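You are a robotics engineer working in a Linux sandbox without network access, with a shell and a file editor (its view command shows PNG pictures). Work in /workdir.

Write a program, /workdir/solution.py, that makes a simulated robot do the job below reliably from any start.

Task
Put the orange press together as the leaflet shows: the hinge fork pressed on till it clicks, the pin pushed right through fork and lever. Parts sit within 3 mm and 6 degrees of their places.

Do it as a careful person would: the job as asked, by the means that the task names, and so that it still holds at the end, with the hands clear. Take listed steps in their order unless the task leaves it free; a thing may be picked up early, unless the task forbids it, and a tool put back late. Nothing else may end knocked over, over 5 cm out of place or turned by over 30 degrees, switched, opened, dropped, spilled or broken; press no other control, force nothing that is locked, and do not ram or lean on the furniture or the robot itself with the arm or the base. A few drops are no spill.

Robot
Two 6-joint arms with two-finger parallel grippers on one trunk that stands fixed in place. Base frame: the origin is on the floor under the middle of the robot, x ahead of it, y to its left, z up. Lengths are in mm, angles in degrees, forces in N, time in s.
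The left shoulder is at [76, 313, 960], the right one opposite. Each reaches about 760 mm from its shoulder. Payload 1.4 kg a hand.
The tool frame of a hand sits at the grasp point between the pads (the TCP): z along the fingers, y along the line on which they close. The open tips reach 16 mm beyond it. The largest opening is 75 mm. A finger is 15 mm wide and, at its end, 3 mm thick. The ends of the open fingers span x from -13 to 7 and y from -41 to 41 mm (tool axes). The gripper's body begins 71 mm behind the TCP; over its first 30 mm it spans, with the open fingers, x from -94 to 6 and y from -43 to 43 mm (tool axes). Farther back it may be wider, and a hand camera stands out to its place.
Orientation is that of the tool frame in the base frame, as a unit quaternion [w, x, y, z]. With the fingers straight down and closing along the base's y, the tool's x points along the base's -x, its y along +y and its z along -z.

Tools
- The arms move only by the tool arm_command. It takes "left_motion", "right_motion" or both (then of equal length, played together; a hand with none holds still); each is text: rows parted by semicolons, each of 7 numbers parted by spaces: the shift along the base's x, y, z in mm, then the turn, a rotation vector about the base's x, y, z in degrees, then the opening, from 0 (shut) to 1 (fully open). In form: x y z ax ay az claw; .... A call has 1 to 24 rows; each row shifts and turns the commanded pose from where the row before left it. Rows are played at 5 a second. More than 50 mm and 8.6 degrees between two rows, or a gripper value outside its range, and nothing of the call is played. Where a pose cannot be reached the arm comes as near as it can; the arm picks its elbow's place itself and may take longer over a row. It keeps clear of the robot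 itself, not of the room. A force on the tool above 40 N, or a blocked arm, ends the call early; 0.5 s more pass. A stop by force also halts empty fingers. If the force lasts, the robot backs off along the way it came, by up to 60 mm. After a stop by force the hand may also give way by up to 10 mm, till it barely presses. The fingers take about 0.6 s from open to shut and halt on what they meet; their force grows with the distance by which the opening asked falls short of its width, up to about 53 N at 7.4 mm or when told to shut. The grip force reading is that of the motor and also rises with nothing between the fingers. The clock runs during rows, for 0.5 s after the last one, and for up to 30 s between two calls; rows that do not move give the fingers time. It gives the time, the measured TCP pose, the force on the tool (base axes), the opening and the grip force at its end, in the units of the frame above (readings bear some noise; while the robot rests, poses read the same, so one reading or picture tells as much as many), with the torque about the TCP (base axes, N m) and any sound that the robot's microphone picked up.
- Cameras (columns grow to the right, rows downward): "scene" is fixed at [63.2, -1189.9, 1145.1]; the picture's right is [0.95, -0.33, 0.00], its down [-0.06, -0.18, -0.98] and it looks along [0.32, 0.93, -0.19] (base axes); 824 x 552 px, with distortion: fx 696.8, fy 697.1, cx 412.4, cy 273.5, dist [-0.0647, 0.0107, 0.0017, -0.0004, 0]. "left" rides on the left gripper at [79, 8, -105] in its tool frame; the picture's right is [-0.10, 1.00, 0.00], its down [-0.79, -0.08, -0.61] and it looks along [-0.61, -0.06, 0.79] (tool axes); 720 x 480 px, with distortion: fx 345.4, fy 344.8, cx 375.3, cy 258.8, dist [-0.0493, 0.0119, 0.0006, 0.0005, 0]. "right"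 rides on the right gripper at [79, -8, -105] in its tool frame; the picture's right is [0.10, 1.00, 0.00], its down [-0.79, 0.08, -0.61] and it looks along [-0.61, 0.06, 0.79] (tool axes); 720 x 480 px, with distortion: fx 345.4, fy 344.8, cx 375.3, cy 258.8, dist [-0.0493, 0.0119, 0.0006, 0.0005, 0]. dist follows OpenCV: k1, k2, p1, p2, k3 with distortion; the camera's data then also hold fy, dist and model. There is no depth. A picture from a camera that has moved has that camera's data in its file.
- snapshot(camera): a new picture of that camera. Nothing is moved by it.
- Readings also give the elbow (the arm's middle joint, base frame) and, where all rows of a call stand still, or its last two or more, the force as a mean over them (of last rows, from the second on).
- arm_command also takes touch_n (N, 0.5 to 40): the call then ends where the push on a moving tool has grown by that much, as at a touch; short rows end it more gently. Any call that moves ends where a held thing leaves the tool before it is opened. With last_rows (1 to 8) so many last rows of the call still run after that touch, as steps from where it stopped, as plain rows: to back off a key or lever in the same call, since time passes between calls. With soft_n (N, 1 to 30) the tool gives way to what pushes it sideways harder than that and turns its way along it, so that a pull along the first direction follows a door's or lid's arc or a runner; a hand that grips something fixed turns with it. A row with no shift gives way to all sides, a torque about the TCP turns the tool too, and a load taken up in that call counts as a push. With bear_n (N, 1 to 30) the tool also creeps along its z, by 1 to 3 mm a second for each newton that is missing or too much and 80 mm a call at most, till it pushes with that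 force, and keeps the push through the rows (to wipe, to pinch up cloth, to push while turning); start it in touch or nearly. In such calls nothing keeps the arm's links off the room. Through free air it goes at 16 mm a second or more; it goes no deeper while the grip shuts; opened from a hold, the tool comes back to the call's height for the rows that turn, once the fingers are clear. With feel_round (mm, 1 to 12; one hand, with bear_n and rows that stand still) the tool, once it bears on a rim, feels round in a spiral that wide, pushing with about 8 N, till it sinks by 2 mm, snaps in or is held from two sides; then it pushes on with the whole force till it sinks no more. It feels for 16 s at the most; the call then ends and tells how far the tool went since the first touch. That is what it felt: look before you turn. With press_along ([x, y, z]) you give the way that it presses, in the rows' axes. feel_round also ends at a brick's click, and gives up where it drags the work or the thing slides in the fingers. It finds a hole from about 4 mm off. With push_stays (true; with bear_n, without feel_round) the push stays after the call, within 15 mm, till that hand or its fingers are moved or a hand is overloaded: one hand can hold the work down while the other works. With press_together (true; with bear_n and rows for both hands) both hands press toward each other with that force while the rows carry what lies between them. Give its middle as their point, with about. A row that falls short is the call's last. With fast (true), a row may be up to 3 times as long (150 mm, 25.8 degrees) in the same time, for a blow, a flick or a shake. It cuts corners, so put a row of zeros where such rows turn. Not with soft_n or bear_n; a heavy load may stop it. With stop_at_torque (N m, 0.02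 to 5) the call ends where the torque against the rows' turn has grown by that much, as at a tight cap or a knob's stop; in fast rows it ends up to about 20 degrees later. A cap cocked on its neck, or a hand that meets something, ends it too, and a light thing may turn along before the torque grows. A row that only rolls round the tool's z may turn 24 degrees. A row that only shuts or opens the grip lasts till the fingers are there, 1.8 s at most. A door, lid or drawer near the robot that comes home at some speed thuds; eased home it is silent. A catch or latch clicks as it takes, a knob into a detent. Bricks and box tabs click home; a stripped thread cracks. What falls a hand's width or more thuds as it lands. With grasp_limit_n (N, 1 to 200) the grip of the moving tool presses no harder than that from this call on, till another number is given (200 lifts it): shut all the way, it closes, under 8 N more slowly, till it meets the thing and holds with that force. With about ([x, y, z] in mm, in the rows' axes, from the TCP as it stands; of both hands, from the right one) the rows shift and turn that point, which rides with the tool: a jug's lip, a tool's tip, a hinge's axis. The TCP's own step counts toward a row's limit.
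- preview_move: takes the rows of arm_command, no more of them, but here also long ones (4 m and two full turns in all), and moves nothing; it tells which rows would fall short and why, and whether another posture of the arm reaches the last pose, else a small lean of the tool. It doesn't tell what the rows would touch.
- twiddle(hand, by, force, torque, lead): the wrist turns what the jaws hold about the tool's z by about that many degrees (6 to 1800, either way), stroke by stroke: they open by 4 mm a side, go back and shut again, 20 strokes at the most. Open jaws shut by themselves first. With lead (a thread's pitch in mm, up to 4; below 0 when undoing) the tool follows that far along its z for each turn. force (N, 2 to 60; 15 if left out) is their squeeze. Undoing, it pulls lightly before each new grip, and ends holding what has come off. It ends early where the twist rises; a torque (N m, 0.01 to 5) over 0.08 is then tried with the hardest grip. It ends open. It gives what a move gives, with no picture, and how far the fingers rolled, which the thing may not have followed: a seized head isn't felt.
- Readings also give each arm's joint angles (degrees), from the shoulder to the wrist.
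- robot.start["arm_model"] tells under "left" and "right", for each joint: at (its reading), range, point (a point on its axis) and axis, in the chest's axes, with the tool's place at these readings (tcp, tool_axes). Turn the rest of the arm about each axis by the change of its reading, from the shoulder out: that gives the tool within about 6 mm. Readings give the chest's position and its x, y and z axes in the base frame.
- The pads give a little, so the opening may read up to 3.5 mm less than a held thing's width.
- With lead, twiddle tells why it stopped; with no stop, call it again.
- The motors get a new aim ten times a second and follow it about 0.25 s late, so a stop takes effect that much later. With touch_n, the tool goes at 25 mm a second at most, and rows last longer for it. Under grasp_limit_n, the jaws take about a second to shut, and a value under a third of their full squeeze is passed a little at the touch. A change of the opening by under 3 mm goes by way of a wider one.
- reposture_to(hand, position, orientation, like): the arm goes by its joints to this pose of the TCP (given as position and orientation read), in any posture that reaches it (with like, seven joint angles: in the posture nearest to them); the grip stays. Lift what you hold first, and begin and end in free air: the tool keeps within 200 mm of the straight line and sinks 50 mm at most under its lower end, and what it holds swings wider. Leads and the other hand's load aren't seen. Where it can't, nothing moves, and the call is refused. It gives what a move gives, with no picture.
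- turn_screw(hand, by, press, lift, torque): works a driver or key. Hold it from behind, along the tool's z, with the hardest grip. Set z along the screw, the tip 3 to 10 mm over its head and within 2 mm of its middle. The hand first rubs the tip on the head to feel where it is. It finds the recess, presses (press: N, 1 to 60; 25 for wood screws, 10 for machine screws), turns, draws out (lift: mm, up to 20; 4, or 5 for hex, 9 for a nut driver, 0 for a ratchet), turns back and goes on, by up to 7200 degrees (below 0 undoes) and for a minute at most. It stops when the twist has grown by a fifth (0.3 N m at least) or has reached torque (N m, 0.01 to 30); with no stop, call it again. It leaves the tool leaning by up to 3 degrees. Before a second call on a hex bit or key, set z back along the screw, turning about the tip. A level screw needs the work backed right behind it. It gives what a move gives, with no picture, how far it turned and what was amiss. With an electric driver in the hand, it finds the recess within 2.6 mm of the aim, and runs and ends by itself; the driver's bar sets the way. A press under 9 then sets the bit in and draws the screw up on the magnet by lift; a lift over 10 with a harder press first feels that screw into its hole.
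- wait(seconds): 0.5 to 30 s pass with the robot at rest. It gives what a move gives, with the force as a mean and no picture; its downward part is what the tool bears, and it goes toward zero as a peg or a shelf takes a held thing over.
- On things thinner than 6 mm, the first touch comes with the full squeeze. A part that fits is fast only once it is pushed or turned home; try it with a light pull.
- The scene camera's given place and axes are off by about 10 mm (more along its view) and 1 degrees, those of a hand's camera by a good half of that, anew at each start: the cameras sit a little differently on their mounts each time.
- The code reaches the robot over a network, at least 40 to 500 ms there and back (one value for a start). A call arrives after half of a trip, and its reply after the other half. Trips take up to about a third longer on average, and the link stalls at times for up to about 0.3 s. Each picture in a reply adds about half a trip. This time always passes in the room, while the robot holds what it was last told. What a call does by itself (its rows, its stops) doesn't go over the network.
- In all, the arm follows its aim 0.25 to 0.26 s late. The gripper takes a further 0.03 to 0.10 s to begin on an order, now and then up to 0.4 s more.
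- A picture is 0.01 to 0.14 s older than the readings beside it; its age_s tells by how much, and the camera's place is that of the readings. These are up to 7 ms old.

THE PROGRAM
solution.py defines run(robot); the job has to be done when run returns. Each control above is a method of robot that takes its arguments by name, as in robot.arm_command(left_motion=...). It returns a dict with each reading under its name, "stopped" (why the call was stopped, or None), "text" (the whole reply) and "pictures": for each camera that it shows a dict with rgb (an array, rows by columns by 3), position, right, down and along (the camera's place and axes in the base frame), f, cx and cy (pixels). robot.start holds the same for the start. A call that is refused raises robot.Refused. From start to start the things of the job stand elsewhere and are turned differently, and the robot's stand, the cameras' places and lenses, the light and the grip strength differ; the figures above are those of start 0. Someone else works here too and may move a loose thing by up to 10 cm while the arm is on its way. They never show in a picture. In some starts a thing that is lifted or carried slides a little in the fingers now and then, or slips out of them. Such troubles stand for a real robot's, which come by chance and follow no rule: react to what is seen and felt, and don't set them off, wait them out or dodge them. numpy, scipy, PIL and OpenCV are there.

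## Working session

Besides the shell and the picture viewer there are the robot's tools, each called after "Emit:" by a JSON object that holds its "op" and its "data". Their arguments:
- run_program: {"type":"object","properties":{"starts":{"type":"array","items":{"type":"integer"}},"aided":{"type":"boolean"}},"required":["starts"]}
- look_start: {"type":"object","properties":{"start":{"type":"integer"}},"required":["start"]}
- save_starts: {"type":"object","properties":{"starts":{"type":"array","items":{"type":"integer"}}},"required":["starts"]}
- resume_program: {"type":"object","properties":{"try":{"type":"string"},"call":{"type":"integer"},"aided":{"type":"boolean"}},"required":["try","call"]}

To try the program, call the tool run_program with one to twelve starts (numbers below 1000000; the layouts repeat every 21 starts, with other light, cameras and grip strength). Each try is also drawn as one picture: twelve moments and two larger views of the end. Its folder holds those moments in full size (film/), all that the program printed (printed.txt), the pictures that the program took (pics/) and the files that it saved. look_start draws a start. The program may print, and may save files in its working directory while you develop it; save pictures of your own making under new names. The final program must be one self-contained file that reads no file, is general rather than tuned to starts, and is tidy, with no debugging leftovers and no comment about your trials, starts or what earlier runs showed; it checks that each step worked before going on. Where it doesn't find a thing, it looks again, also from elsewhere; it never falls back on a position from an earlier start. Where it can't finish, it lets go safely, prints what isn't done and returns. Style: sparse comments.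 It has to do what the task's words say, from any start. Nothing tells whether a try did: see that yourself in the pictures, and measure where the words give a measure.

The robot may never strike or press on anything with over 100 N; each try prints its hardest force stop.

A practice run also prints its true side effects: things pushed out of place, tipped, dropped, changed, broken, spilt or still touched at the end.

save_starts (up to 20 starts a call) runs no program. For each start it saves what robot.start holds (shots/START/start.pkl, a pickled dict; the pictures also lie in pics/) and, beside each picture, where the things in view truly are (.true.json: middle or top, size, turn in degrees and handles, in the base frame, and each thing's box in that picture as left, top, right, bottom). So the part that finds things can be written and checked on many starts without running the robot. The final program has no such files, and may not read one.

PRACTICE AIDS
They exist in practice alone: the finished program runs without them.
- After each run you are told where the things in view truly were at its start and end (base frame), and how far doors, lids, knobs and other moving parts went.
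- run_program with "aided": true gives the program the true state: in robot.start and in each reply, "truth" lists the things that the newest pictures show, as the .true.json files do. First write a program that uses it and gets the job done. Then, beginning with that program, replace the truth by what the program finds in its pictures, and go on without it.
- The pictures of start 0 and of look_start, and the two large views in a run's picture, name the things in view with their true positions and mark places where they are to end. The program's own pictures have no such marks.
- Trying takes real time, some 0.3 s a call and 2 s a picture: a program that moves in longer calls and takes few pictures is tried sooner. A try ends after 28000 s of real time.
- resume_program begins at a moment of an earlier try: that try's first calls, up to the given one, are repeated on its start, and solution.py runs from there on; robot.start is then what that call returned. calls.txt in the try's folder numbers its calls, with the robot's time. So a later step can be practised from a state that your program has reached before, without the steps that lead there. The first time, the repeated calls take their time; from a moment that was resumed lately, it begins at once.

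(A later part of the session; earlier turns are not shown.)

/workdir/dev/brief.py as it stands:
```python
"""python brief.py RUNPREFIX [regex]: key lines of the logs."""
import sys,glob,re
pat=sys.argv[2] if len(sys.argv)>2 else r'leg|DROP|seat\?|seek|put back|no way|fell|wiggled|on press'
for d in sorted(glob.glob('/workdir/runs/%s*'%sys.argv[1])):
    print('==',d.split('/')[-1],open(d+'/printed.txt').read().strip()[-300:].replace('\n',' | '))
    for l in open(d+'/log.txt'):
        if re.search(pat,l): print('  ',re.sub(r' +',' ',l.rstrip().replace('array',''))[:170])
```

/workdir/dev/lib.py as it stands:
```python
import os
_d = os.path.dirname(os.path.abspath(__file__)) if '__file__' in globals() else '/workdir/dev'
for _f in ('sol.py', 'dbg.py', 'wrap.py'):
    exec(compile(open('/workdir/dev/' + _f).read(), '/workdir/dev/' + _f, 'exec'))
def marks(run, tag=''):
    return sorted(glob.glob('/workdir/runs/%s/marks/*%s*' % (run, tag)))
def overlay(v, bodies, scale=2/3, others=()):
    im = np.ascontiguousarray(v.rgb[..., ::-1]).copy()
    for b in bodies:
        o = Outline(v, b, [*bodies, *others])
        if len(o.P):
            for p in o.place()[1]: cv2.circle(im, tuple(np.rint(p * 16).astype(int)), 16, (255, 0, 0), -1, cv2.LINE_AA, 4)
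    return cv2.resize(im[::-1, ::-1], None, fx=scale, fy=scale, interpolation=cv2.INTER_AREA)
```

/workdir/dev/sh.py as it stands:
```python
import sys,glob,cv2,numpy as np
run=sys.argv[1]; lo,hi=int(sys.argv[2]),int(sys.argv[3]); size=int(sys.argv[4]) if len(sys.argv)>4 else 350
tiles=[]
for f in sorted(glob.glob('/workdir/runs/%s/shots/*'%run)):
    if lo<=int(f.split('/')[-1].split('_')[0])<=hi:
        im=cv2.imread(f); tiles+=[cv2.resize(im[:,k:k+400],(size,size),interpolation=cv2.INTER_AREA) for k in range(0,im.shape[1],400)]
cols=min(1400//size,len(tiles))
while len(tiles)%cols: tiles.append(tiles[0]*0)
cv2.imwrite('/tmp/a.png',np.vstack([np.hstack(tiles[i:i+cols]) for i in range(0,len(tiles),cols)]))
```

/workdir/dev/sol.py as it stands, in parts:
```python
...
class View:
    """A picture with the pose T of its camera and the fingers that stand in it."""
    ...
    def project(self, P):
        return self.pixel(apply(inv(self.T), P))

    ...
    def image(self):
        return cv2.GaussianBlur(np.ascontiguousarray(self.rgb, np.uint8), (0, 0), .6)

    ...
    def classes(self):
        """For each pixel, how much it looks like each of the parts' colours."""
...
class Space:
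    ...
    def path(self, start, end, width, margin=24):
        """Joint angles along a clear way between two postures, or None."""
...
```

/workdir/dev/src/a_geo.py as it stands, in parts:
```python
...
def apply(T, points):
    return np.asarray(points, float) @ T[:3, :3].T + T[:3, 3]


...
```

```bash
cd /workdir; grep -v '^.*measure' runs/019_start35/log.txt | cut -c1-220 | head -120; ls runs/019_start35 runs/019_start35/shots | head -80
```

```text
[46 126s] found lever 0.80 [468.2  39.5 774.7]
[46 126s] found ring 0.95 [ 292.8 -331.6  757.7]
[46 126s] found funnel 0.81 [650.9 -35.  770.5]
[46 126s] found strainer 0.91 [598.5 217.4 762.3]
[46 126s] found sleeve 0.83 [409.1 -29.9 777.5]
[46 126s] found fork 0.87 [ 329.6 -100.8  768.7]
[46 126s] found pin 0.81 [ 206.4 -177.9  749.1]
[46 126s] seat? sleeve -15.5 [138.1 111.7   0. ] 27.2
[46 126s] leg sleeve right hops 1 cost 1.4 grasp [-0.2  0.  71.1] [0. 1. 0.] [ 0.2  0.  -1. ] 0.0 0.0
[48 146s] respot sleeve 0.86 [-0.4  1.4  1.1  0.5 -0.1 -0. ]
[48 146s] take miss [ -7.   -0.2 -53.7   0.3   0.4   0.3]
[54 153s] respot sleeve 0.83 [-0.1  0.4  0.  -0.1  0.1 -0.1]
[54 153s] take miss [ 1.5  0.2  1.3 -0.1  0.1 -0.1]
[55 156s] gripped 26.3 54.8
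[57 158s] feel 0.72 [ 0.1  0.2 -0.   0.1  0.  -0. ]
[59 162s] feel 0.71 [ 0.1 -0.2 -0.1 -0.2 -0.   0.1]
[69 178s] poised 0.4 1.4 [-0.7  0.   0. ] 0.3
[72 182s] entered 0 -8.1 [-0.7 -0.   0. ] 0.1 [ 3.2 -0.1  0.8]
[73 188s] home by reading 5 None (0.24548473310346708, array([ 0.5, -0.7,  0. ]), 0.14804235572943877) [-0.8 -0.3  2.8] 
[76 188s] feel 0.44 [ 0.4 -0.1 -0.6 -0.1 -0.2 -0.1]
[76 188s] feel 0.46 [ 1.5 -0.4 -2.9 -0.6 -3.  -0.1]
[76 188s] feel 0.47 [ 1.7 -0.4 -3.2 -0.6 -3.2 -0.1]
[76 188s] feel 0.34 [-1.   0.  -2.4  0.2  1.8  0.2]
[79 192s] home 3.9 [ 1.1 -0.3  0. ] 2.5
[80 195s] home by reading 12 None (3.2222768065464606, array([-0.1, -0.1,  0. ]), 0.7569350425465791) [-5.6 -1.9  8.9] 
[83 195s] feel 0.49 [-0.1 -0.  -0.  -0.2 -0.4 -0. ]
[83 195s] feel 0.49 [-0.1 -0.   0.  -0.2 -0.3 -0. ]
[83 195s] feel 0.46 [ 0.3  0.  -1.6 -0.5 -3.  -0. ]
[83 195s] feel 0.34 [-1.4  0.1 -1.8  0.3  1.7  0.5]
[86 198s] home 3.9 [ 0.5 -0.1  0. ] 1.7
[87 201s] home by reading 20 None (3.2897255622638113, array([ 0. , -0.3,  0. ]), 1.0647656488162247) [-7.3 -2.6 14.4] 
[90 201s] feel 0.47 [-0.2  0.   0.2  0.  -0.  -0.1]
[90 201s] feel 0.47 [-0.1  0.   0.1  0.1  0.1 -0. ]
[90 201s] feel 0.33 [-1.5  0.1 -1.7  0.2  2.   0.2]
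[90 201s] feel 0.45 [-0.   0.  -0.9 -0.4 -2.4 -0.1]
[93 206s] home 3.9 [ 0.3 -0.2  0. ] 1.4
[94 208s] home by reading 30 None (3.0567511980419795, array([ 0.6, -0.5,  0. ]), 1.3003076708701005) [-7.  -4.2 19. ] 
[97 208s] feel 0.49 [ 0.   0.  -0.1 -0.1 -0.1 -0.2]
[97 208s] feel 0.49 [-0.2  0.   0.2 -0.1  0.  -0.2]
[97 208s] feel 0.33 [-1.2 -0.  -2.2  0.1  1.7  0.2]
[97 208s] feel 0.43 [ 0.   0.  -1.2 -0.8 -3.1 -0.2]
[100 213s] home 3.9 [ 0.2 -0.2  0. ] 1.3
[101 216s] home by reading 45 None (2.704040534849014, array([-0.2, -0.5,  0. ]), 0.7338964051792377) [-8.8 -2.9 28.6] 
[104 216s] feel 0.45 [-0.1  0.1  0.  -0.1 -0.2 -0.3]
[104 216s] feel 0.46 [-0.1  0.   0.  -0.1 -0.1 -0.1]
[104 216s] feel 0.30 [-0.9 -0.1 -2.9  0.   1.4  0.1]
[104 216s] feel 0.44 [-0.   0.1 -1.1 -0.7 -2.9 -0.2]
[107 220s] home 3.8 [ 0.6 -0.2  0. ] 1.6
[112 227s] seat? sleeve 5.7 [-0.5 -0.4  0. ] 0.2
[112 227s] leg sleeve right hops 1 cost 1.3 grasp [-0.  -0.2 71.1] [-1.  0.  0.] [ 0.   0.2 -1. ] 0.0 0.0
[116 245s] respot sleeve 0.57 [-0.6  0.7 -3.2 -0.1 -0.1  0.3]
[116 245s]   search 0.57 [-0.6  0.7 -3.2 -0.1 -0.1  0.3]
[116 245s] take miss [-11.    2.9 -59.5  -0.2   0.3   0.3]
[120 251s] respot sleeve 0.62 [ 0.3 -0.4 -1.8 -0.1  0.1 -0.1]
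[120 251s] take miss [-0.6  0.2 -1.6 -0.3 -0.2  0.1]
[121 253s] gripped 26.0 55.1
[122 253s] feel 0.44 [ 0.4 -0.2 -0.2  0.1  0.1  0.3]
[122 253s] feel 0.43 [ 0.6 -0.2 -0.6  0.1 -0.3  0.2]
[122 253s] feel 0.40 [-0.1 -0.1 -0.7  0.5 -5.3  0.1]
[122 253s] feel 0.43 [ 0.5 -0.1 -0.3  0.1  0.1  0.1]
[127 261s] feel 0.44 [ 0.4 -0.1 -0.6  0.1 -0.1  0.4]
[127 261s] feel 0.43 [ 0.5 -0.1 -0.8  0.1 -0.2  0.4]
[127 261s] feel 0.42 [ 0.1 -0.1 -1.4  0.4 -5.3  0.4]
[127 261s] feel 0.44 [ 0.5 -0.1 -0.8  0.1 -0.2  0.4]
[131 272s] home by reading 5 None (0.07661423213858143, array([27. , -4.4,  0. ]), 9.319472277315299) [2.6 3.9 0.2] 
[134 272s] feel 0.37 [-0.6  0.3 -0.8 -0.4  1.3  1.1]
[134 272s] feel 0.42 [ 3.9  0.5 -7.2 -0.5  1.8  1.5]
[134 272s] feel 0.43 [ 4.8  0.3 -9.5 -1.1 -1.   1.4]
[134 272s] feel 0.39 [ 2.4  0.6 -4.4 -0.2  5.9  1.5]
[137 276s] home 5.9 [19.6 -5.1  0. ] 10.0
[138 280s] home by reading 12 None (4.869535238328126, array([21.2, -6. ,  0. ]), 8.472891272752447) [-3.3  1.   7.6] 
[141 280s] feel 0.43 [-1.  -0.4 -0.1 -0.4  0.6 -0.6]
[141 280s] feel 0.43 [-1.1 -0.4  0.  -0.3  0.5 -0.3]
[141 280s] feel 0.40 [-1.8 -0.4 -2.9 -0.1  1.6 -0.2]
[141 280s] feel 0.42 [-1.2 -0.4 -1.8  0.2 -2.6 -0. ]
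[144 284s] UNSURE
[145 290s] put back
[152 304s] seek sleeve 0.84 (array([ 336.9, -467.2,  778.4]), array([-0., -0.,  1.]))
[152 304s] seat? sleeve -14.6 [-216.  -155.4    0. ] 9.1
[152 304s] leg sleeve right hops 1 cost 1.3 grasp [-0.2  0.  71.1] [0. 1. 0.] [ 0.2  0.  -1. ] 0.0 0.0
[155 315s] respot sleeve 0.84 [-0.2 -0.7  0.6 -0.  -0.1 -0.3]
[155 315s] take miss [-10.3  -0.9 -54.7   0.    0.1  -0.1]
[159 320s] respot sleeve 0.79 [-0.4  0.3 -0.4 -0.   0.1 -0.1]
[159 320s] take miss [ 0.1 -0.4  0.5  0.1 -0.  -0.1]
[160 323s] gripped 26.1 54.6
[162 325s] feel 0.69 [-0.5 -0.2  0.5 -0.1  0.2 -0.1]
[164 330s] feel 0.84 [ 0.3 -0.1 -0.4  0.  -0.2  0.3]
[176 352s] poised 0.6 2.3 [-0.9  0.5  0. ] 0.3
[181 358s] poised 0.5 4.0 [-0.2  0.2  0. ] 0.3
[184 362s] entered 0 -0.7 [-0.8  0.1  0. ] 0.4 [ 0.7 -0.4  5.8]
[187 366s] entered 4 -0.8 [-0.4  0.2  0. ] 1.5 [-1.6 -0.9  5.6]
[190 371s] entered 7 -0.6 [0.1 0.2 0. ] 1.8 [-1.7 -0.7  7.3]
[197 381s] poised 0.6 1.1 [ 0.4 -0.9  0. ] 0.4
[200 384s] poised 0.6 2.5 [ 0.2 -0.6  0. ] 0.4
[204 389s] poised 0.5 2.2 [ 0.5 -0.3  0. ] 0.4
[207 392s] entered 0 0.2 [ 1.6 -1.5  0. ] 0.6 [-0.4  0.   5.8]
[210 398s] entered 4 0.4 [ 1.7 -1.1  0. ] 1.4 [-2.4 -0.8  4.5]
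[213 402s] entered 7 0.2 [ 2.  -1.1  0. ] 1.9 [-2.4 -0.6  7.4]
[218 409s] poised 0.3 2.4 [-1.1  1.   0. ] 0.3
[221 412s] entered 0 0.7 [-1.   1.4  0. ] 0.3 [0.9 0.4 6.8]
[224 417s] entered 4 0.3 [-0.5  1.6  0. ] 1.2 [0.7 0.3 7.2]
[227 422s] entered 7 -0.2 [-0.   0.9  0. ] 1.7 [-1.7 -0.5  8.2]
[233 432s] poised 0.2 1.7 [-0.5  0.7  0. ] 0.6
[236 435s] poised 0.5 2.3 [-0.1  0.7  0. ] 0.3
[239 439s] entered 0 -0.3 [0.6 0.3 0. ] 0.6 [-0.8 -0.3  4.7]
[242 444s] entered 4 -0.7 [0.9 0.2 0. ] 1.7 [-1.3 -0.7  5.9]
[245 448s] entered 7 -0.5 [1.4 0.5 0. ] 1.8 [-1.9 -0.3  8.2]
[254 462s] poised 0.7 2.1 [-2.1 -1.2  0. ] 0.3
[260 470s] poised 0.6 1.3 [-1.8 -1.4  0. ] 0.2
[263 474s] entered 0 -0.6 [-0.7 -1.9  0. ] 0.5 [0.8 1.3 5.4]
[266 478s] entered 4 -0.9 [-0.4 -1.5  0. ] 1.4 [-2.   0.5  4.5]
[269 483s] entered 7 -0.8 [ 0.1 -1.1  0. ] 1.4 [-1.3 -1.7  7.2]
[276 494s] poised 0.2 1.5 [1.3 0.  0. ] 0.5
[279 497s] entered 0 -1.2 [ 0.8 -1.1  0. ] 1.3 [0.8 1.4 5.8]
[282 502s] entered 4 -1.5 [ 0.9 -0.2  0. ] 2.4 [-1.4  0.5  4.3]
[285 506s] entered 7 -1.6 [ 1.3 -0.7  0. ] 2.8 [-1.7 -1.2  6.8]
[292 517s] poised 0.6 3.0 [1.  0.1 0. ] 0.8
[297 524s] poised 0.5 2.1 [ 0.1 -0.4  0. ] 0.8
[300 527s] entered 0 0.4 [ 0.5 -0.2  0. ] 2.1 [1.7 0.7 3.7]
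[304 532s] feel 0.35 [-3.6 -0.5 -2.4  2.9 -1.1  0.5]
runs/019_start35:
calls.pkl
calls.txt
film
film.png
fits.pkl
log.txt
marks
pics
printed.txt
shots
solution.py

runs/019_start35/shots:
048_respot.jpg
054_respot.jpg
057_feel.jpg
059_feel.jpg
063_measure.jpg
069_measure.jpg
072_measure.jpg
075_measure.jpg
076_feel.jpg
079_measure.jpg
082_measure.jpg
083_feel.jpg
086_measure.jpg
089_measure.jpg
090_feel.jpg
093_measure.jpg
096_measure.jpg
097_feel.jpg
100_measure.jpg
103_measure.jpg
104_feel.jpg
107_measure.jpg
112_measure.jpg
116_respot.jpg
120_respot.jpg
122_feel.jpg
126_measure.jpg
127_feel.jpg
130_measure.jpg
133_measure.jpg
134_feel.jpg
137_measure.jpg
140_measure.jpg
141_feel.jpg
144_measure.jpg
155_respot.jpg
159_respot.jpg
162_feel.jpg
164_feel.jpg
167_measure.jpg
176_measure.jpg
181_measure.jpg
184_measure.jpg
187_measure.jpg
190_measure.jpg
197_measure.jpg
200_measure.jpg
204_measure.jpg
207_measure.jpg
210_measure.jpg
213_measure.jpg
218_measure.jpg
221_measure.jpg
224_measure.jpg
227_measure.jpg
233_measure.jpg
236_measure.jpg
239_measure.jpg
242_measure.jpg
245_measure.jpg
254_measure.jpg
260_measure.jpg
263_measure.jpg
266_measure.jpg
269_measure.jpg
276_measure.jpg
```

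```bash
cd /workdir/dev; python sh.py 019_start35 57 126 350
```

```text
(no output)
```

View /tmp/a.png

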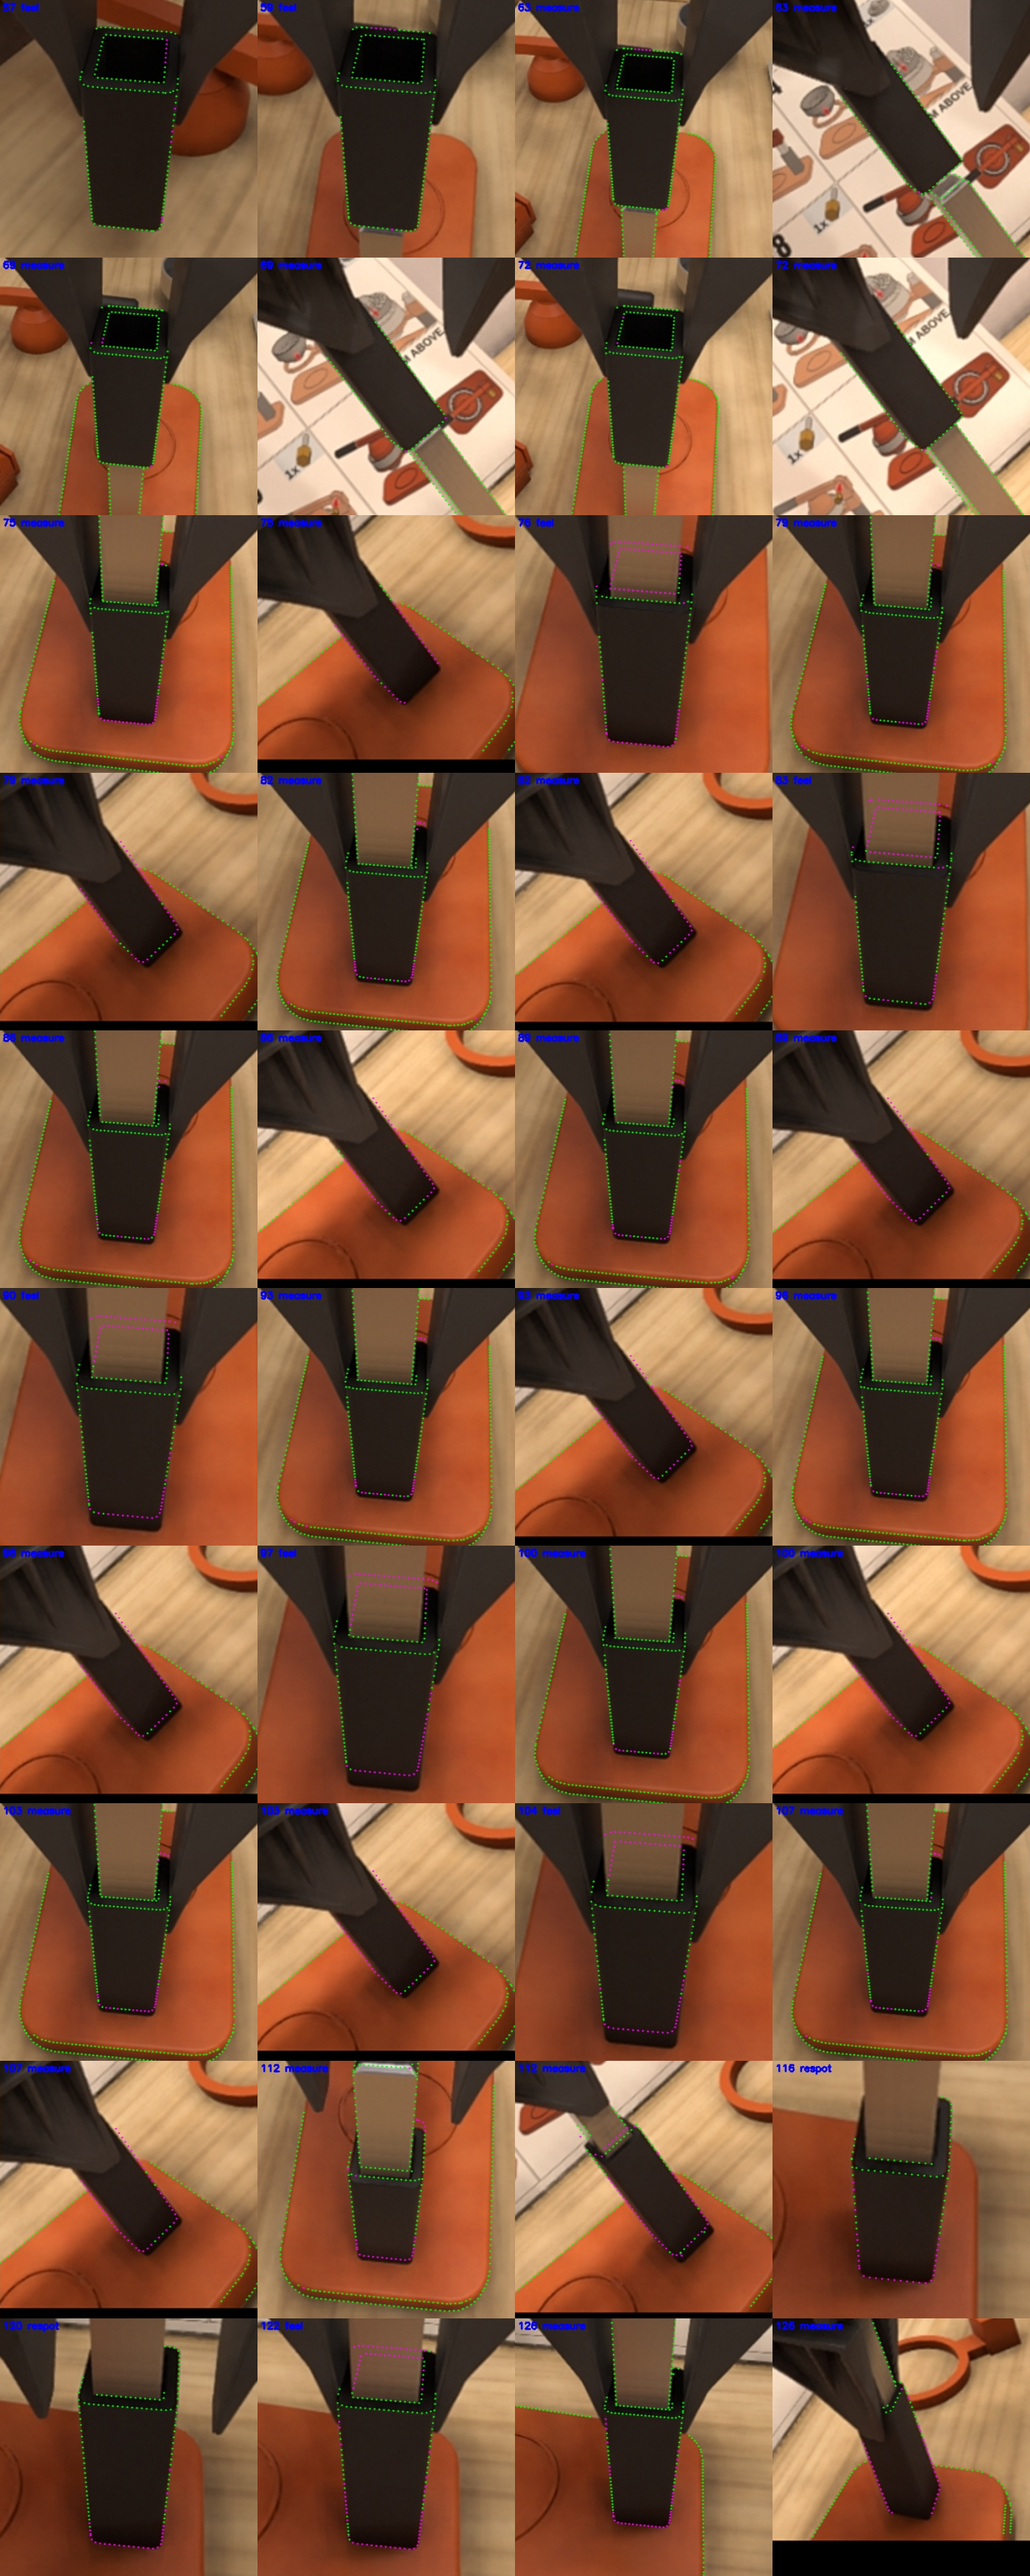

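```bash
cd /workdir/dev; cat > t1.py <<'E'
exec(open('lib.py').read())
import sys
fits=pickle.load(open('/workdir/runs/019_start35/fits.pkl','rb'))
files=sorted((f for f in glob.glob('/workdir/runs/019_start35/pics/*.png') if not os.path.basename(f).startswith('000')), key=lambda f:int(os.path.basename(f).split('_')[0]))
ims=[]
for c,tag,os_ in fits:
    if c in (75,):
        for o in os_:
            if o['name']!='sleeve': continue
            rgb=cv2.imread(files[o['source']])[...,::-1].copy()
            v=View({**o['picture'],'rgb':rgb},o['cam'],o['white'])
            print(o['white'], np.percentile(rgb[::8,::8,0],80))
            for z in (5,15,30,50):
                uv=v.project(apply(o['T'],(0,0,z)))
                u,w=np.rint(uv).astype(int)
                print(z,v.image[w,u],(v.image[w,u]/o['white']+2),v.classes[w,u])
            ims.append(np.hstack([rgb[...,::-1],v.classes[...,:3]]))
cv2.imwrite('/tmp/a.png',np.vstack(ims))
E
python t1.py
```

```text
[1.  0.9 0.8] 208.0
5 [40 29 23] [42.  34.8 30.5] [  0 160   0   0]
15 [41 30 25] [43.  35.9 33. ] [  0 212   0   0]
30 [41 32 25] [43.  38.2 33. ] [  0 212   0   0]
50 [41 31 25] [43. 37. 33.] [  0 212   0   0]
[1.  0.9 0.8] 200.0
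5 [35 24 19] [37.  29.2 25.8] [ 21 122   0   0]
15 [37 26 21] [39.  31.4 28.2] [  0 158   0   0]
30 [36 25 20] [38.  30.3 27. ] [  4 140   0   0]
50 [55 43 37] [57.  50.7 48.2] [  0 255   0  51]
```

View /tmp/a.png

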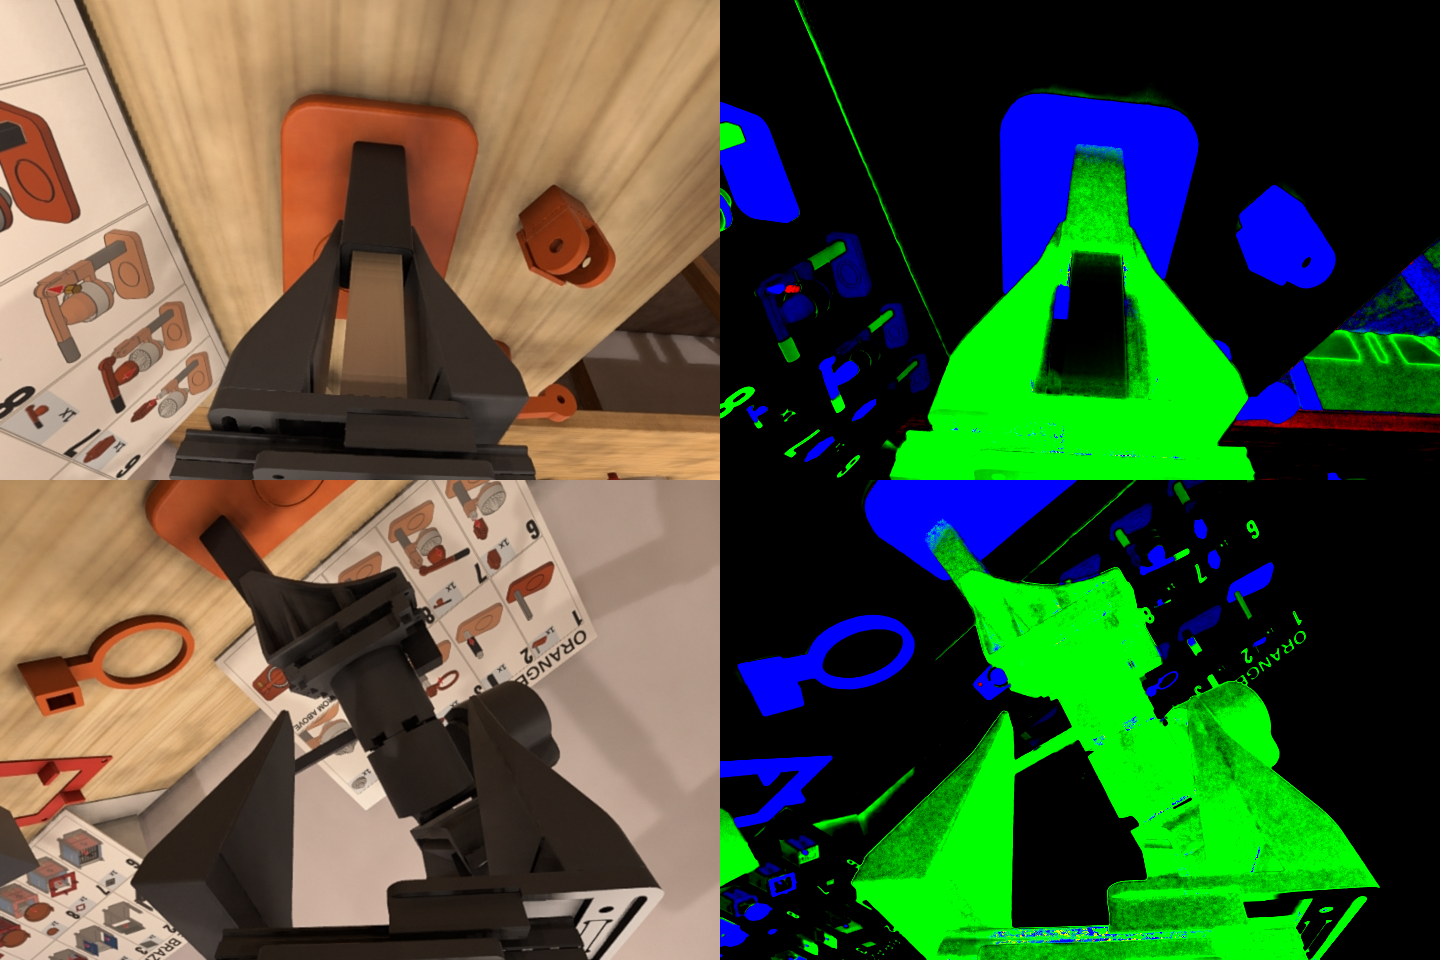

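```bash
cd /workdir/dev; python brief.py 019_start2 'leg|DROP|seat\?|seek|put back|no way|fell|entered|on press|UNSURE|anchor|search|home [-0-9]' | cut -c1-130
```

```text
== 019_start21 done | cpu 158 missing []
   [46 120s] seat? sleeve -14.2 [ 31.5 153. 0. ] 1.5
   [46 120s] leg sleeve right hops 1 cost 3.2 grasp [-4.7 0. 57.3] [0. 1. 0.] [ 0.8 0. -0.6] 0.0 0.0
   [74 173s] entered 0 -5.4 [-0.1 -0.6 0. ] 1.3 [-0.1 -0.5 -0.2]
   [81 182s] home 0.0 [ 0.2 -0.8 0. ] 1.1
   [86 188s] seat? sleeve 0.0 [-0. 0.3 0. ] 0.4
   [86 188s] seat? ring -88.8 [-225.1 27.6 0. ] 23.5
   [86 188s] leg ring right hops 1 cost 2.8 grasp [ 0. -3.7 32. ] [-1. -0. -0.] [ 0. 0.6 -0.8] 0.0 0.0
   [118 236s] entered 0 -9.0 [0.2 0. 0. ] 0.4 [ 2.2 1.1 -1.6]
   [121 240s] home 0.2 [0.3 0.1 0. ] 0.5
   [126 246s] seat? ring 0.8 [-0.4 0.6 0. ] 1.2
   [126 246s] seat? funnel -59.9 [282.2 -29.8 0. ] 1.2
   [126 246s] leg funnel left hops 1 cost 0.9 grasp [-36.8 26.8 59.2] [-0.8 0.6 0. ] [ 0.4 0.5 -0.8] 0.0 0.0
   [153 293s] entered 0 -8.9 [ 1. -0. 0.] 0.3 [-0.6 0.8 -1.3]
   [156 296s] home -0.2 [-0. -1.3 0. ] 0.1
   [161 303s] seat? funnel -0.3 [-0.3 -1.2 0. ] 0.5
   [161 303s] seat? strainer -101.1 [285.5 101.8 0. ] 0.0
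   [161 303s] leg strainer left hops 1 cost 2.1 grasp [-7.8 -4.5 35.9] [-0.5 0.9 0. ] [ 0.7 0.4 -0.6] 0.0 0.0
   [184 350s] entered 0 -7.6 [-0.2 -0.3 0. ] 0.2 [ 1.2 -0.4 -1.3]
   [187 353s] home 1.2 [-0.6 -1.4 0. ] 0.6
   [192 361s] seat? strainer 0.1 [-1.2 -1. 0. ] 1.3
   [192 361s] seat? fork -125.9 [-76.8 147.6 0. ] 94.5
   [192 361s] leg fork right hops 1 cost 3.1 grasp [ 3. -3.1 26.2] [-1. -0. -0.] [ 0. 0.6 -0.8] 0.0 0.0
   [234 437s] entered 0 -8.1 [-0.7 0.6 0. ] 0.4 [ 1.4 0.5 -0.7]
   [237 440s] home -1.9 [-0.5 0.5 0. ] 0.3
   [242 448s] seat? fork -1.7 [-0.3 0.2 0. ] 0.9
   [246 458s] seat? sleeve 0.0 [0.1 0.2 0. ] 0.6
   [246 458s] seat? ring -0.2 [-0.3 -0.2 0. ] 1.2
   [246 458s] seat? funnel 0.2 [ 0. -1. 0.] 0.1
   [246 458s] seat? strainer 0.0 [-1.1 -1.1 0. ] 1.2
   [246 458s] seat? fork -1.6 [-0.2 0.3 0. ] 1.6
   [246 458s] seat? lever -124.0 [230.7 164.4 0. ] 85.0
   [246 458s] leg lever left hops 1 cost 6.4 grasp [-140.5 -5. 61.3] [-0. -0.7 -0.7] [-0.3 0.7 -0.7] 3.0 3.0
   [317 574s] entered 0 -7.5 [1.1 0.9 0. ] 0.5 [ 0.5 -1. -1.9]
   [320 577s] home -0.6 [-0.4 -0.2 0. ] 0.4
   [325 585s] seat? lever 0.8 [-0.5 -0.2 0. ] 2.6
   [329 594s] seat? sleeve 0.2 [-0.1 -0.2 0. ] 0.1
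   [329 594s] seat? ring -0.2 [-0.3 -0.1 0. ] 1.1
   [329 594s] seat? funnel -0.3 [ 0. -1.3 0. ] 0.2
   [329 594s] seat? strainer 0.3 [-1.6 -0.9 0. ] 1.1
   [329 594s] seat? fork -0.6 [ 0. -0. 0.] 1.0
   [329 594s] seat? lever 0.8 [-0.3 -0.5 0. ] 2.8
   [329 594s] seat? pin 131.1 [ 77.8 0. 159.7] 15.7
   [329 594s] leg pin right hops 1 cost 3.1 grasp [ 0. -19.3 8.4] [-1. 0. 0.] [ 0. 0.6 -0.8] 0.0 3.0
   [362 655s] entered 0 0.1 [-0.2 0. 4.1] 1.7 [-4.4 -0.8 -0.6]
   [373 668s] entered 0 -1.1 [0.9 0. 0.3] 1.3 [-2.7 -0.9 -0.8]
   [376 673s] entered 4 -8.7 [0.5 0. 0. ] 1.4 [-2. -0.1 -0.9]
   [379 677s] home 10.6 [ 0.2 0. -0.1] 2.2
   [382 682s] home 9.6 [0.3 0. 0.2] 3.1
   [385 688s] home 4.9 [0.3 0. 0.9] 3.2
   [388 694s] home 0.1 [0.1 0. 2.5] 4.3
   [393 703s] seat? pin 4.9 [-0.5 0. 5.8] 5.5
   [393 703s] leg pin right hops 1 cost 3.0 grasp [ 0. -19.3 8.4] [-1. 0. 0.] [ 0. 0.6 -0.8] 0.0 0.8
   [416 743s] home 1.0 [-0.3 0. 0.5] 0.8
   [421 751s] seat? pin 0.6 [-0.7 0. -1.3] 2.7
   [425 763s] seat? sleeve -0.1 [-0.3 0.2 0. ] 0.4
   [425 763s] seat? ring 0.4 [-0.2 -0.1 0. ] 1.9
   [425 763s] seat? funnel 0.4 [-0.1 -1.2 0. ] 0.5
   [425 763s] seat? strainer -0.1 [-1.5 -1.4 0. ] 1.2
   [425 763s] seat? fork -0.9 [0.2 0.5 0. ] 1.0
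   [425 763s] seat? lever 0.4 [ 0.5 -0.7 0. ] 1.5
   [425 763s] seat? pin -0.2 [-0.2 0. -1.7] 3.2
== 019_start24 done | cpu 129 missing []
   [44 126s] seat? sleeve -14.7 [-203. 206.2 0. ] 24.9
   [44 126s] leg sleeve right hops 1 cost 2.4 grasp [ 0. 4.4 57.6] [-1. 0. 0.] [-0. -0.5 -0.9] 0.0 0.0
   [72 195s] entered 0 -5.4 [-0.3 -0.5 0. ] 0.4 [ 0.9 -0.7 -0.8]
   [75 202s] home 0.0 [ 0.3 -0.8 0. ] 1.0
   [80 210s] seat? sleeve 0.2 [-0.3 -0.5 0. ] 0.7
   [80 210s] seat? ring -89.1 [-113.6 -76.7 0. ] 152.1
   [80 210s] leg ring right hops 1 cost 3.5 grasp [ 0.1 0. 23.1] [0. 1. 0.] [ 0.2 0. -1. ] 0.0 0.0
   [111 285s] entered 0 -2.0 [0.5 0.1 0. ] 0.5 [-1.1 0. 0.3]
   [114 290s] entered 4 -11.8 [-0.1 -0.7 0. ] 0.5 [-0.8 -0.1 -1.3]
   [117 295s] home 0.5 [ 0.9 -0.5 0. ] 0.7
   [122 302s] seat? ring 1.0 [-0.3 0.1 0. ] 1.2
   [122 302s] seat? funnel -57.5 [354.5 -47.9 0. ] 1.5
   [122 302s] leg funnel left hops 1 cost 0.2 grasp [42.3 16.6 60. ] [0.9 0.3 0. ] [ 0.1 -0.3 -0.9] 0.0 0.0
   [155 379s] entered 0 -9.7 [0.6 1. 0. ] 0.3 [ 0.1 0.2 -1. ]
   [158 384s] home -0.1 [-0.5 -1. 0. ] 0.4
   [163 392s] seat? funnel -0.3 [-0.6 -1. 0. ] 0.6
   [163 392s] seat? strainer -102.6 [361. 162.4 0. ] 0.3
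   [163 392s] leg strainer left hops 1 cost 1.8 grasp [-1.7 4.6 37.5] [0.9 0.3 0. ] [ 0.2 -0.5 -0.9] 0.0 0.0
   [201 476s] entered 0 -9.8 [0.2 0.8 0. ] 0.2 [ 0.9 -1.3 -0.4]
   [204 480s] home 0.8 [-1.4 -0.6 0. ] 0.7
   [209 489s] seat? strainer 0.1 [-1.7 -0.4 0. ] 1.2
   [209 489s] seat? fork -127.1 [-160.9 126.4 0. ] 52.1
   [209 489s] leg fork right hops 1 cost 2.6 grasp [-0.3 0. 33.1] [-0. -1. -0.] [-0.2 0. -1. ] 0.0 0.0
   [237 552s] entered 0 -6.7 [-0. -0.1 0. ] 0.4 [-1.9 -2. -0.8]
   [240 556s] home -0.6 [-0.4 -0.3 0. ] 0.9
   [245 566s] seat? fork -0.6 [-0.3 0.7 0. ] 0.6
   [249 576s] seat? sleeve -0.0 [-0.2 -0.4 0. ] 0.2
   [249 576s] seat? ring 0.8 [-0.4 0.3 0. ] 1.3
   [249 576s] seat? funnel -1.1 [-0.3 -1.4 0. ] 0.7
   [249 576s] seat? strainer 0.4 [-1.7 -0.4 0. ] 1.4
   [249 576s] seat? fork -0.7 [-0.2 0.2 0. ] 0.7
   [249 576s] seat? lever -123.6 [221.4 193.7 0. ] 87.1
   [249 576s] leg lever right hops 1 cost 1.5 grasp [-55. 0. 59.8] [ 0. -1. 0.] [-0.7 0. -0.7] 0.0 0.0
   [278 646s] entered 0 -7.4 [-2. 0.5 0. ] 0.3 [-0.1 -0.1 -2.5]
   [281 650s] home 0.9 [-1. -0.5 0. ] 1.0
   [286 660s] seat? lever 0.3 [-1. -0.6 0. ] 1.3
   [290 671s] seat? sleeve -0.0 [-0.2 -0.2 0. ] 0.1
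   [290 671s] seat? ring -0.7 [0.6 0.3 0. ] 0.9
   [290 671s] seat? funnel 0.0 [-0.7 -0.8 0. ] 0.4
   [290 671s] seat? strainer 0.7 [-2.6 -0.6 0. ] 1.1
   [290 671s] seat? fork -1.6 [0.6 0.4 0. ] 0.8
   [290 671s] seat? lever 1.1 [-0.2 -0.5 0. ] 1.3
   [290 671s] seat? pin 156.1 [-27.4 0. 158.2] 3.9
   [290 671s] leg pin left hops 1 cost 6.4 grasp [ 0. -16. 8.2] [1. 0. 0.] [ 0. 0.2 -1. ] 0.0 0.8
   [338 763s] entered 0 -0.3 [-4.9 0. 3. ] 1.9 [-3.3 0.4 -0.8]
   [350 784s] entered 0 -7.5 [-0.2 0. 0.2] 0.5 [-1.6 0.6 0.1]
   [353 788s] home 0.1 [-0.4 0. 0.3] 0.5
   [358 799s] seat? pin 1.1 [ 0.3 0. -0.8] 2.0
   [362 812s] seat? sleeve -0.1 [-0.1 -0.3 0. ] 0.1
   [362 812s] seat? ring -0.0 [-0.1 -0.2 0. ] 1.2
   [362 812s] seat? funnel 0.0 [-0.5 -0.8 0. ] 0.2
   [362 812s] seat? strainer -0.3 [-1.4 -0.6 0. ] 1.1
   [362 812s] seat? fork -1.1 [ 0.1 -0.1 0. ] 0.7
   [362 812s] seat? lever 0.7 [ 0.1 -0.2 0. ] 1.6
   [362 812s] seat? pin 0.9 [-0.6 0. -0.6] 2.3
== 019_start25 distance_upper_bound=bound)[0] - 2.5) |                                               ~~~~~~~~~~~~~~~^^^^^^^^^^^^^^
   [46 126s] seat? sleeve -15.1 [-217.7 220.8 0. ] 43.1
   [46 126s] leg sleeve left hops 1 cost 3.3 grasp [ 0. 4.7 57.3] [ 1. -0. 0.] [-0. -0.8 -0.6] 0.0 0.0
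   [74 183s] entered 0 -2.2 [ 0.1 -0.5 0. ] 0.4 [-3.4 2.9 1.8]
   [77 187s] entered 4 -17.4 [0.2 0.4 0. ] 0.5 [-2.3 0.7 -0.7]
   [84 198s] UNSURE
   [85 203s] put back
   [92 222s] seek sleeve 0.87 (([ 343. , -230.1, 777. ]), ([-0., -0., 1.]))
   [92 222s] seat? sleeve -16.0 [-220.3 219.5 0. ] 43.1
   [92 222s] leg sleeve right hops 1 cost 4.4 grasp [ 0. 3.7 58. ] [ 1. -0. 0.] [-0. -0.6 -0.8] 0.0 0.0
   [118 272s] entered 0 -9.8 [-0. 0.5 0. ] 0.6 [1.3 1.8 0.2]
   [125 282s] UNSURE
   [126 287s] put back
   [134 307s] seek sleeve 0.85 (([ 346. , -229.9, 777.3]), ([-0., -0., 1.]))
   [134 307s] seat? sleeve -15.7 [-220.1 216.5 0. ] 43.2
   [134 307s] leg sleeve left hops 1 cost 5.5 grasp [ 0. 4.7 69.3] [ 1. -0. 0.] [-0. -0.8 -0.6] 0.0 0.0
   [142 326s] search 0.59 [0.5 0.6 0.1 0.2 0.3 0.3]
   [171 372s] entered 0 -0.0 [-0.8 -1.4 0. ] 1.0 [-0.4 -1.4 2.4]
   [174 377s] entered 4 -0.8 [-0.9 -0.8 0. ] 1.3 [-1.4 -1. 3.1]
   [177 382s] entered 7 -1.0 [-0.8 -0.6 0. ] 1.7 [-2.2 -0.1 3.6]
   [199 411s] entered 0 -0.8 [-0.6 -0.9 0. ] 0.6 [-0.1 -0.7 2.3]
   [202 416s] entered 4 -0.9 [-0.8 -0.9 0. ] 0.9 [-1.3 0.1 3.3]
   [205 420s] entered 7 -23.3 [0.2 0.6 0. ] 0.7 [ 0.5 -1.3 0.2]
   [208 425s] home 51.9 [-0.2 -0.5 0. ] 0.9
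   [211 427s] home 52.1 [-0.1 -0.5 0. ] 0.9
   [214 429s] home 52.3 [-0.1 -0.5 0. ] 0.9
   [217 432s] home 53.2 [-0. -0.4 0. ] 0.6
   [220 434s] home 53.2 [ 0. -0.4 0. ] 0.4
```

```bash
cd /workdir/dev; tail -n +78 ../runs/019_start25/log.txt | tail -22 | cut -c1-200; python sh.py 019_start25 77 84 350; cp /tmp/a.png /tmp/b.png;  python sh.py 019_start25 205 211 350; python -c "
import cv2,numpy as np
a=cv2.imread('/tmp/b.png');b=cv2.imread('/tmp/a.png');cv2.imwrite('/tmp/a.png',np.vstack([a,b]))"
```

```text
[196 408s] poised 0.5 2.9 [-0.2 -1.   0. ] 0.2
[199 411s] measure 0.91/15 0.83/160 0.91/223 0.86/53 [-0.2 -0.   0.1] [-0.1  0.  -0.1]
[199 411s] entered 0 -0.8 [-0.6 -0.9  0. ] 0.6 [-0.1 -0.7  2.3]
[202 416s] measure 0.94/14 0.82/157 0.89/222 0.87/53 [-0.8 -0.5 -0.2] [ 0.  -0.   0.1]
[202 416s] entered 4 -0.9 [-0.8 -0.9  0. ] 0.9 [-1.3  0.1  3.3]
[205 420s] measure 0.91/16 0.83/159 0.88/197 0.80/62 [-0.   0.2 -0.9] [0.  0.1 0.2]
[205 420s] entered 7 -23.3 [0.2 0.6 0. ] 0.7 [ 0.5 -1.3  0.2]
[206 425s] home by reading 5 None (53.93415718389281, array([-0.2,  1.1,  0. ]), 0.2275741065967828) [-1.4  1.   1. ] 
[208 425s] measure 0.86/71 0.62/143 0.93/135 0.32/56 [ 0.4  0.7 -0. ] [-0.6  0.1 -0.1]
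[208 425s] home 51.9 [-0.2 -0.5  0. ] 0.9
[209 427s] home by reading 12 None (52.1333582384907, array([0.2, 0.6, 0. ]), 0.8836530602221725) [0.1 0.9 0.2] 
[211 427s] measure 0.89/71 0.62/146 0.92/138 0.33/59 [ 0.3 -0.3  0.9] [-0.1 -0.1 -0.2]
[211 427s] home 52.1 [-0.1 -0.5  0. ] 0.9
[212 429s] home by reading 20 None (52.411810500871184, array([0.4, 0.6, 0. ]), 0.9139827854694108) [-0.1  0.   0.3] 
[214 429s] measure 0.87/70 0.61/148 0.93/135 0.33/56 [ 0.1 -0.   0.5] [-0.  -0.1 -0.2]
[214 429s] home 52.3 [-0.1 -0.5  0. ] 0.9
[215 432s] home by reading 30 None (52.56264726721133, array([0.4, 0.6, 0. ]), 0.9180217249845838) [-0.1  0.2 -0.5] 
[217 432s] measure 0.92/69 0.60/153 0.94/135 0.42/56 [0.3 0.2 1.9] [-0.3 -1.  -1. ]
[217 432s] home 53.2 [-0.  -0.4  0. ] 0.6
[218 434s] home by reading 45 None (53.40583300869639, array([0.4, 0.7, 0. ]), 0.6720064759621374) [-0.1  0.2  1.1] 
[220 434s] measure 0.93/69 0.63/147 0.93/139 0.47/56 [0.4 0.1 0.5] [ 0.  -0.4 -0.4]
[220 434s] home 53.2 [ 0.  -0.4  0. ] 0.4
```

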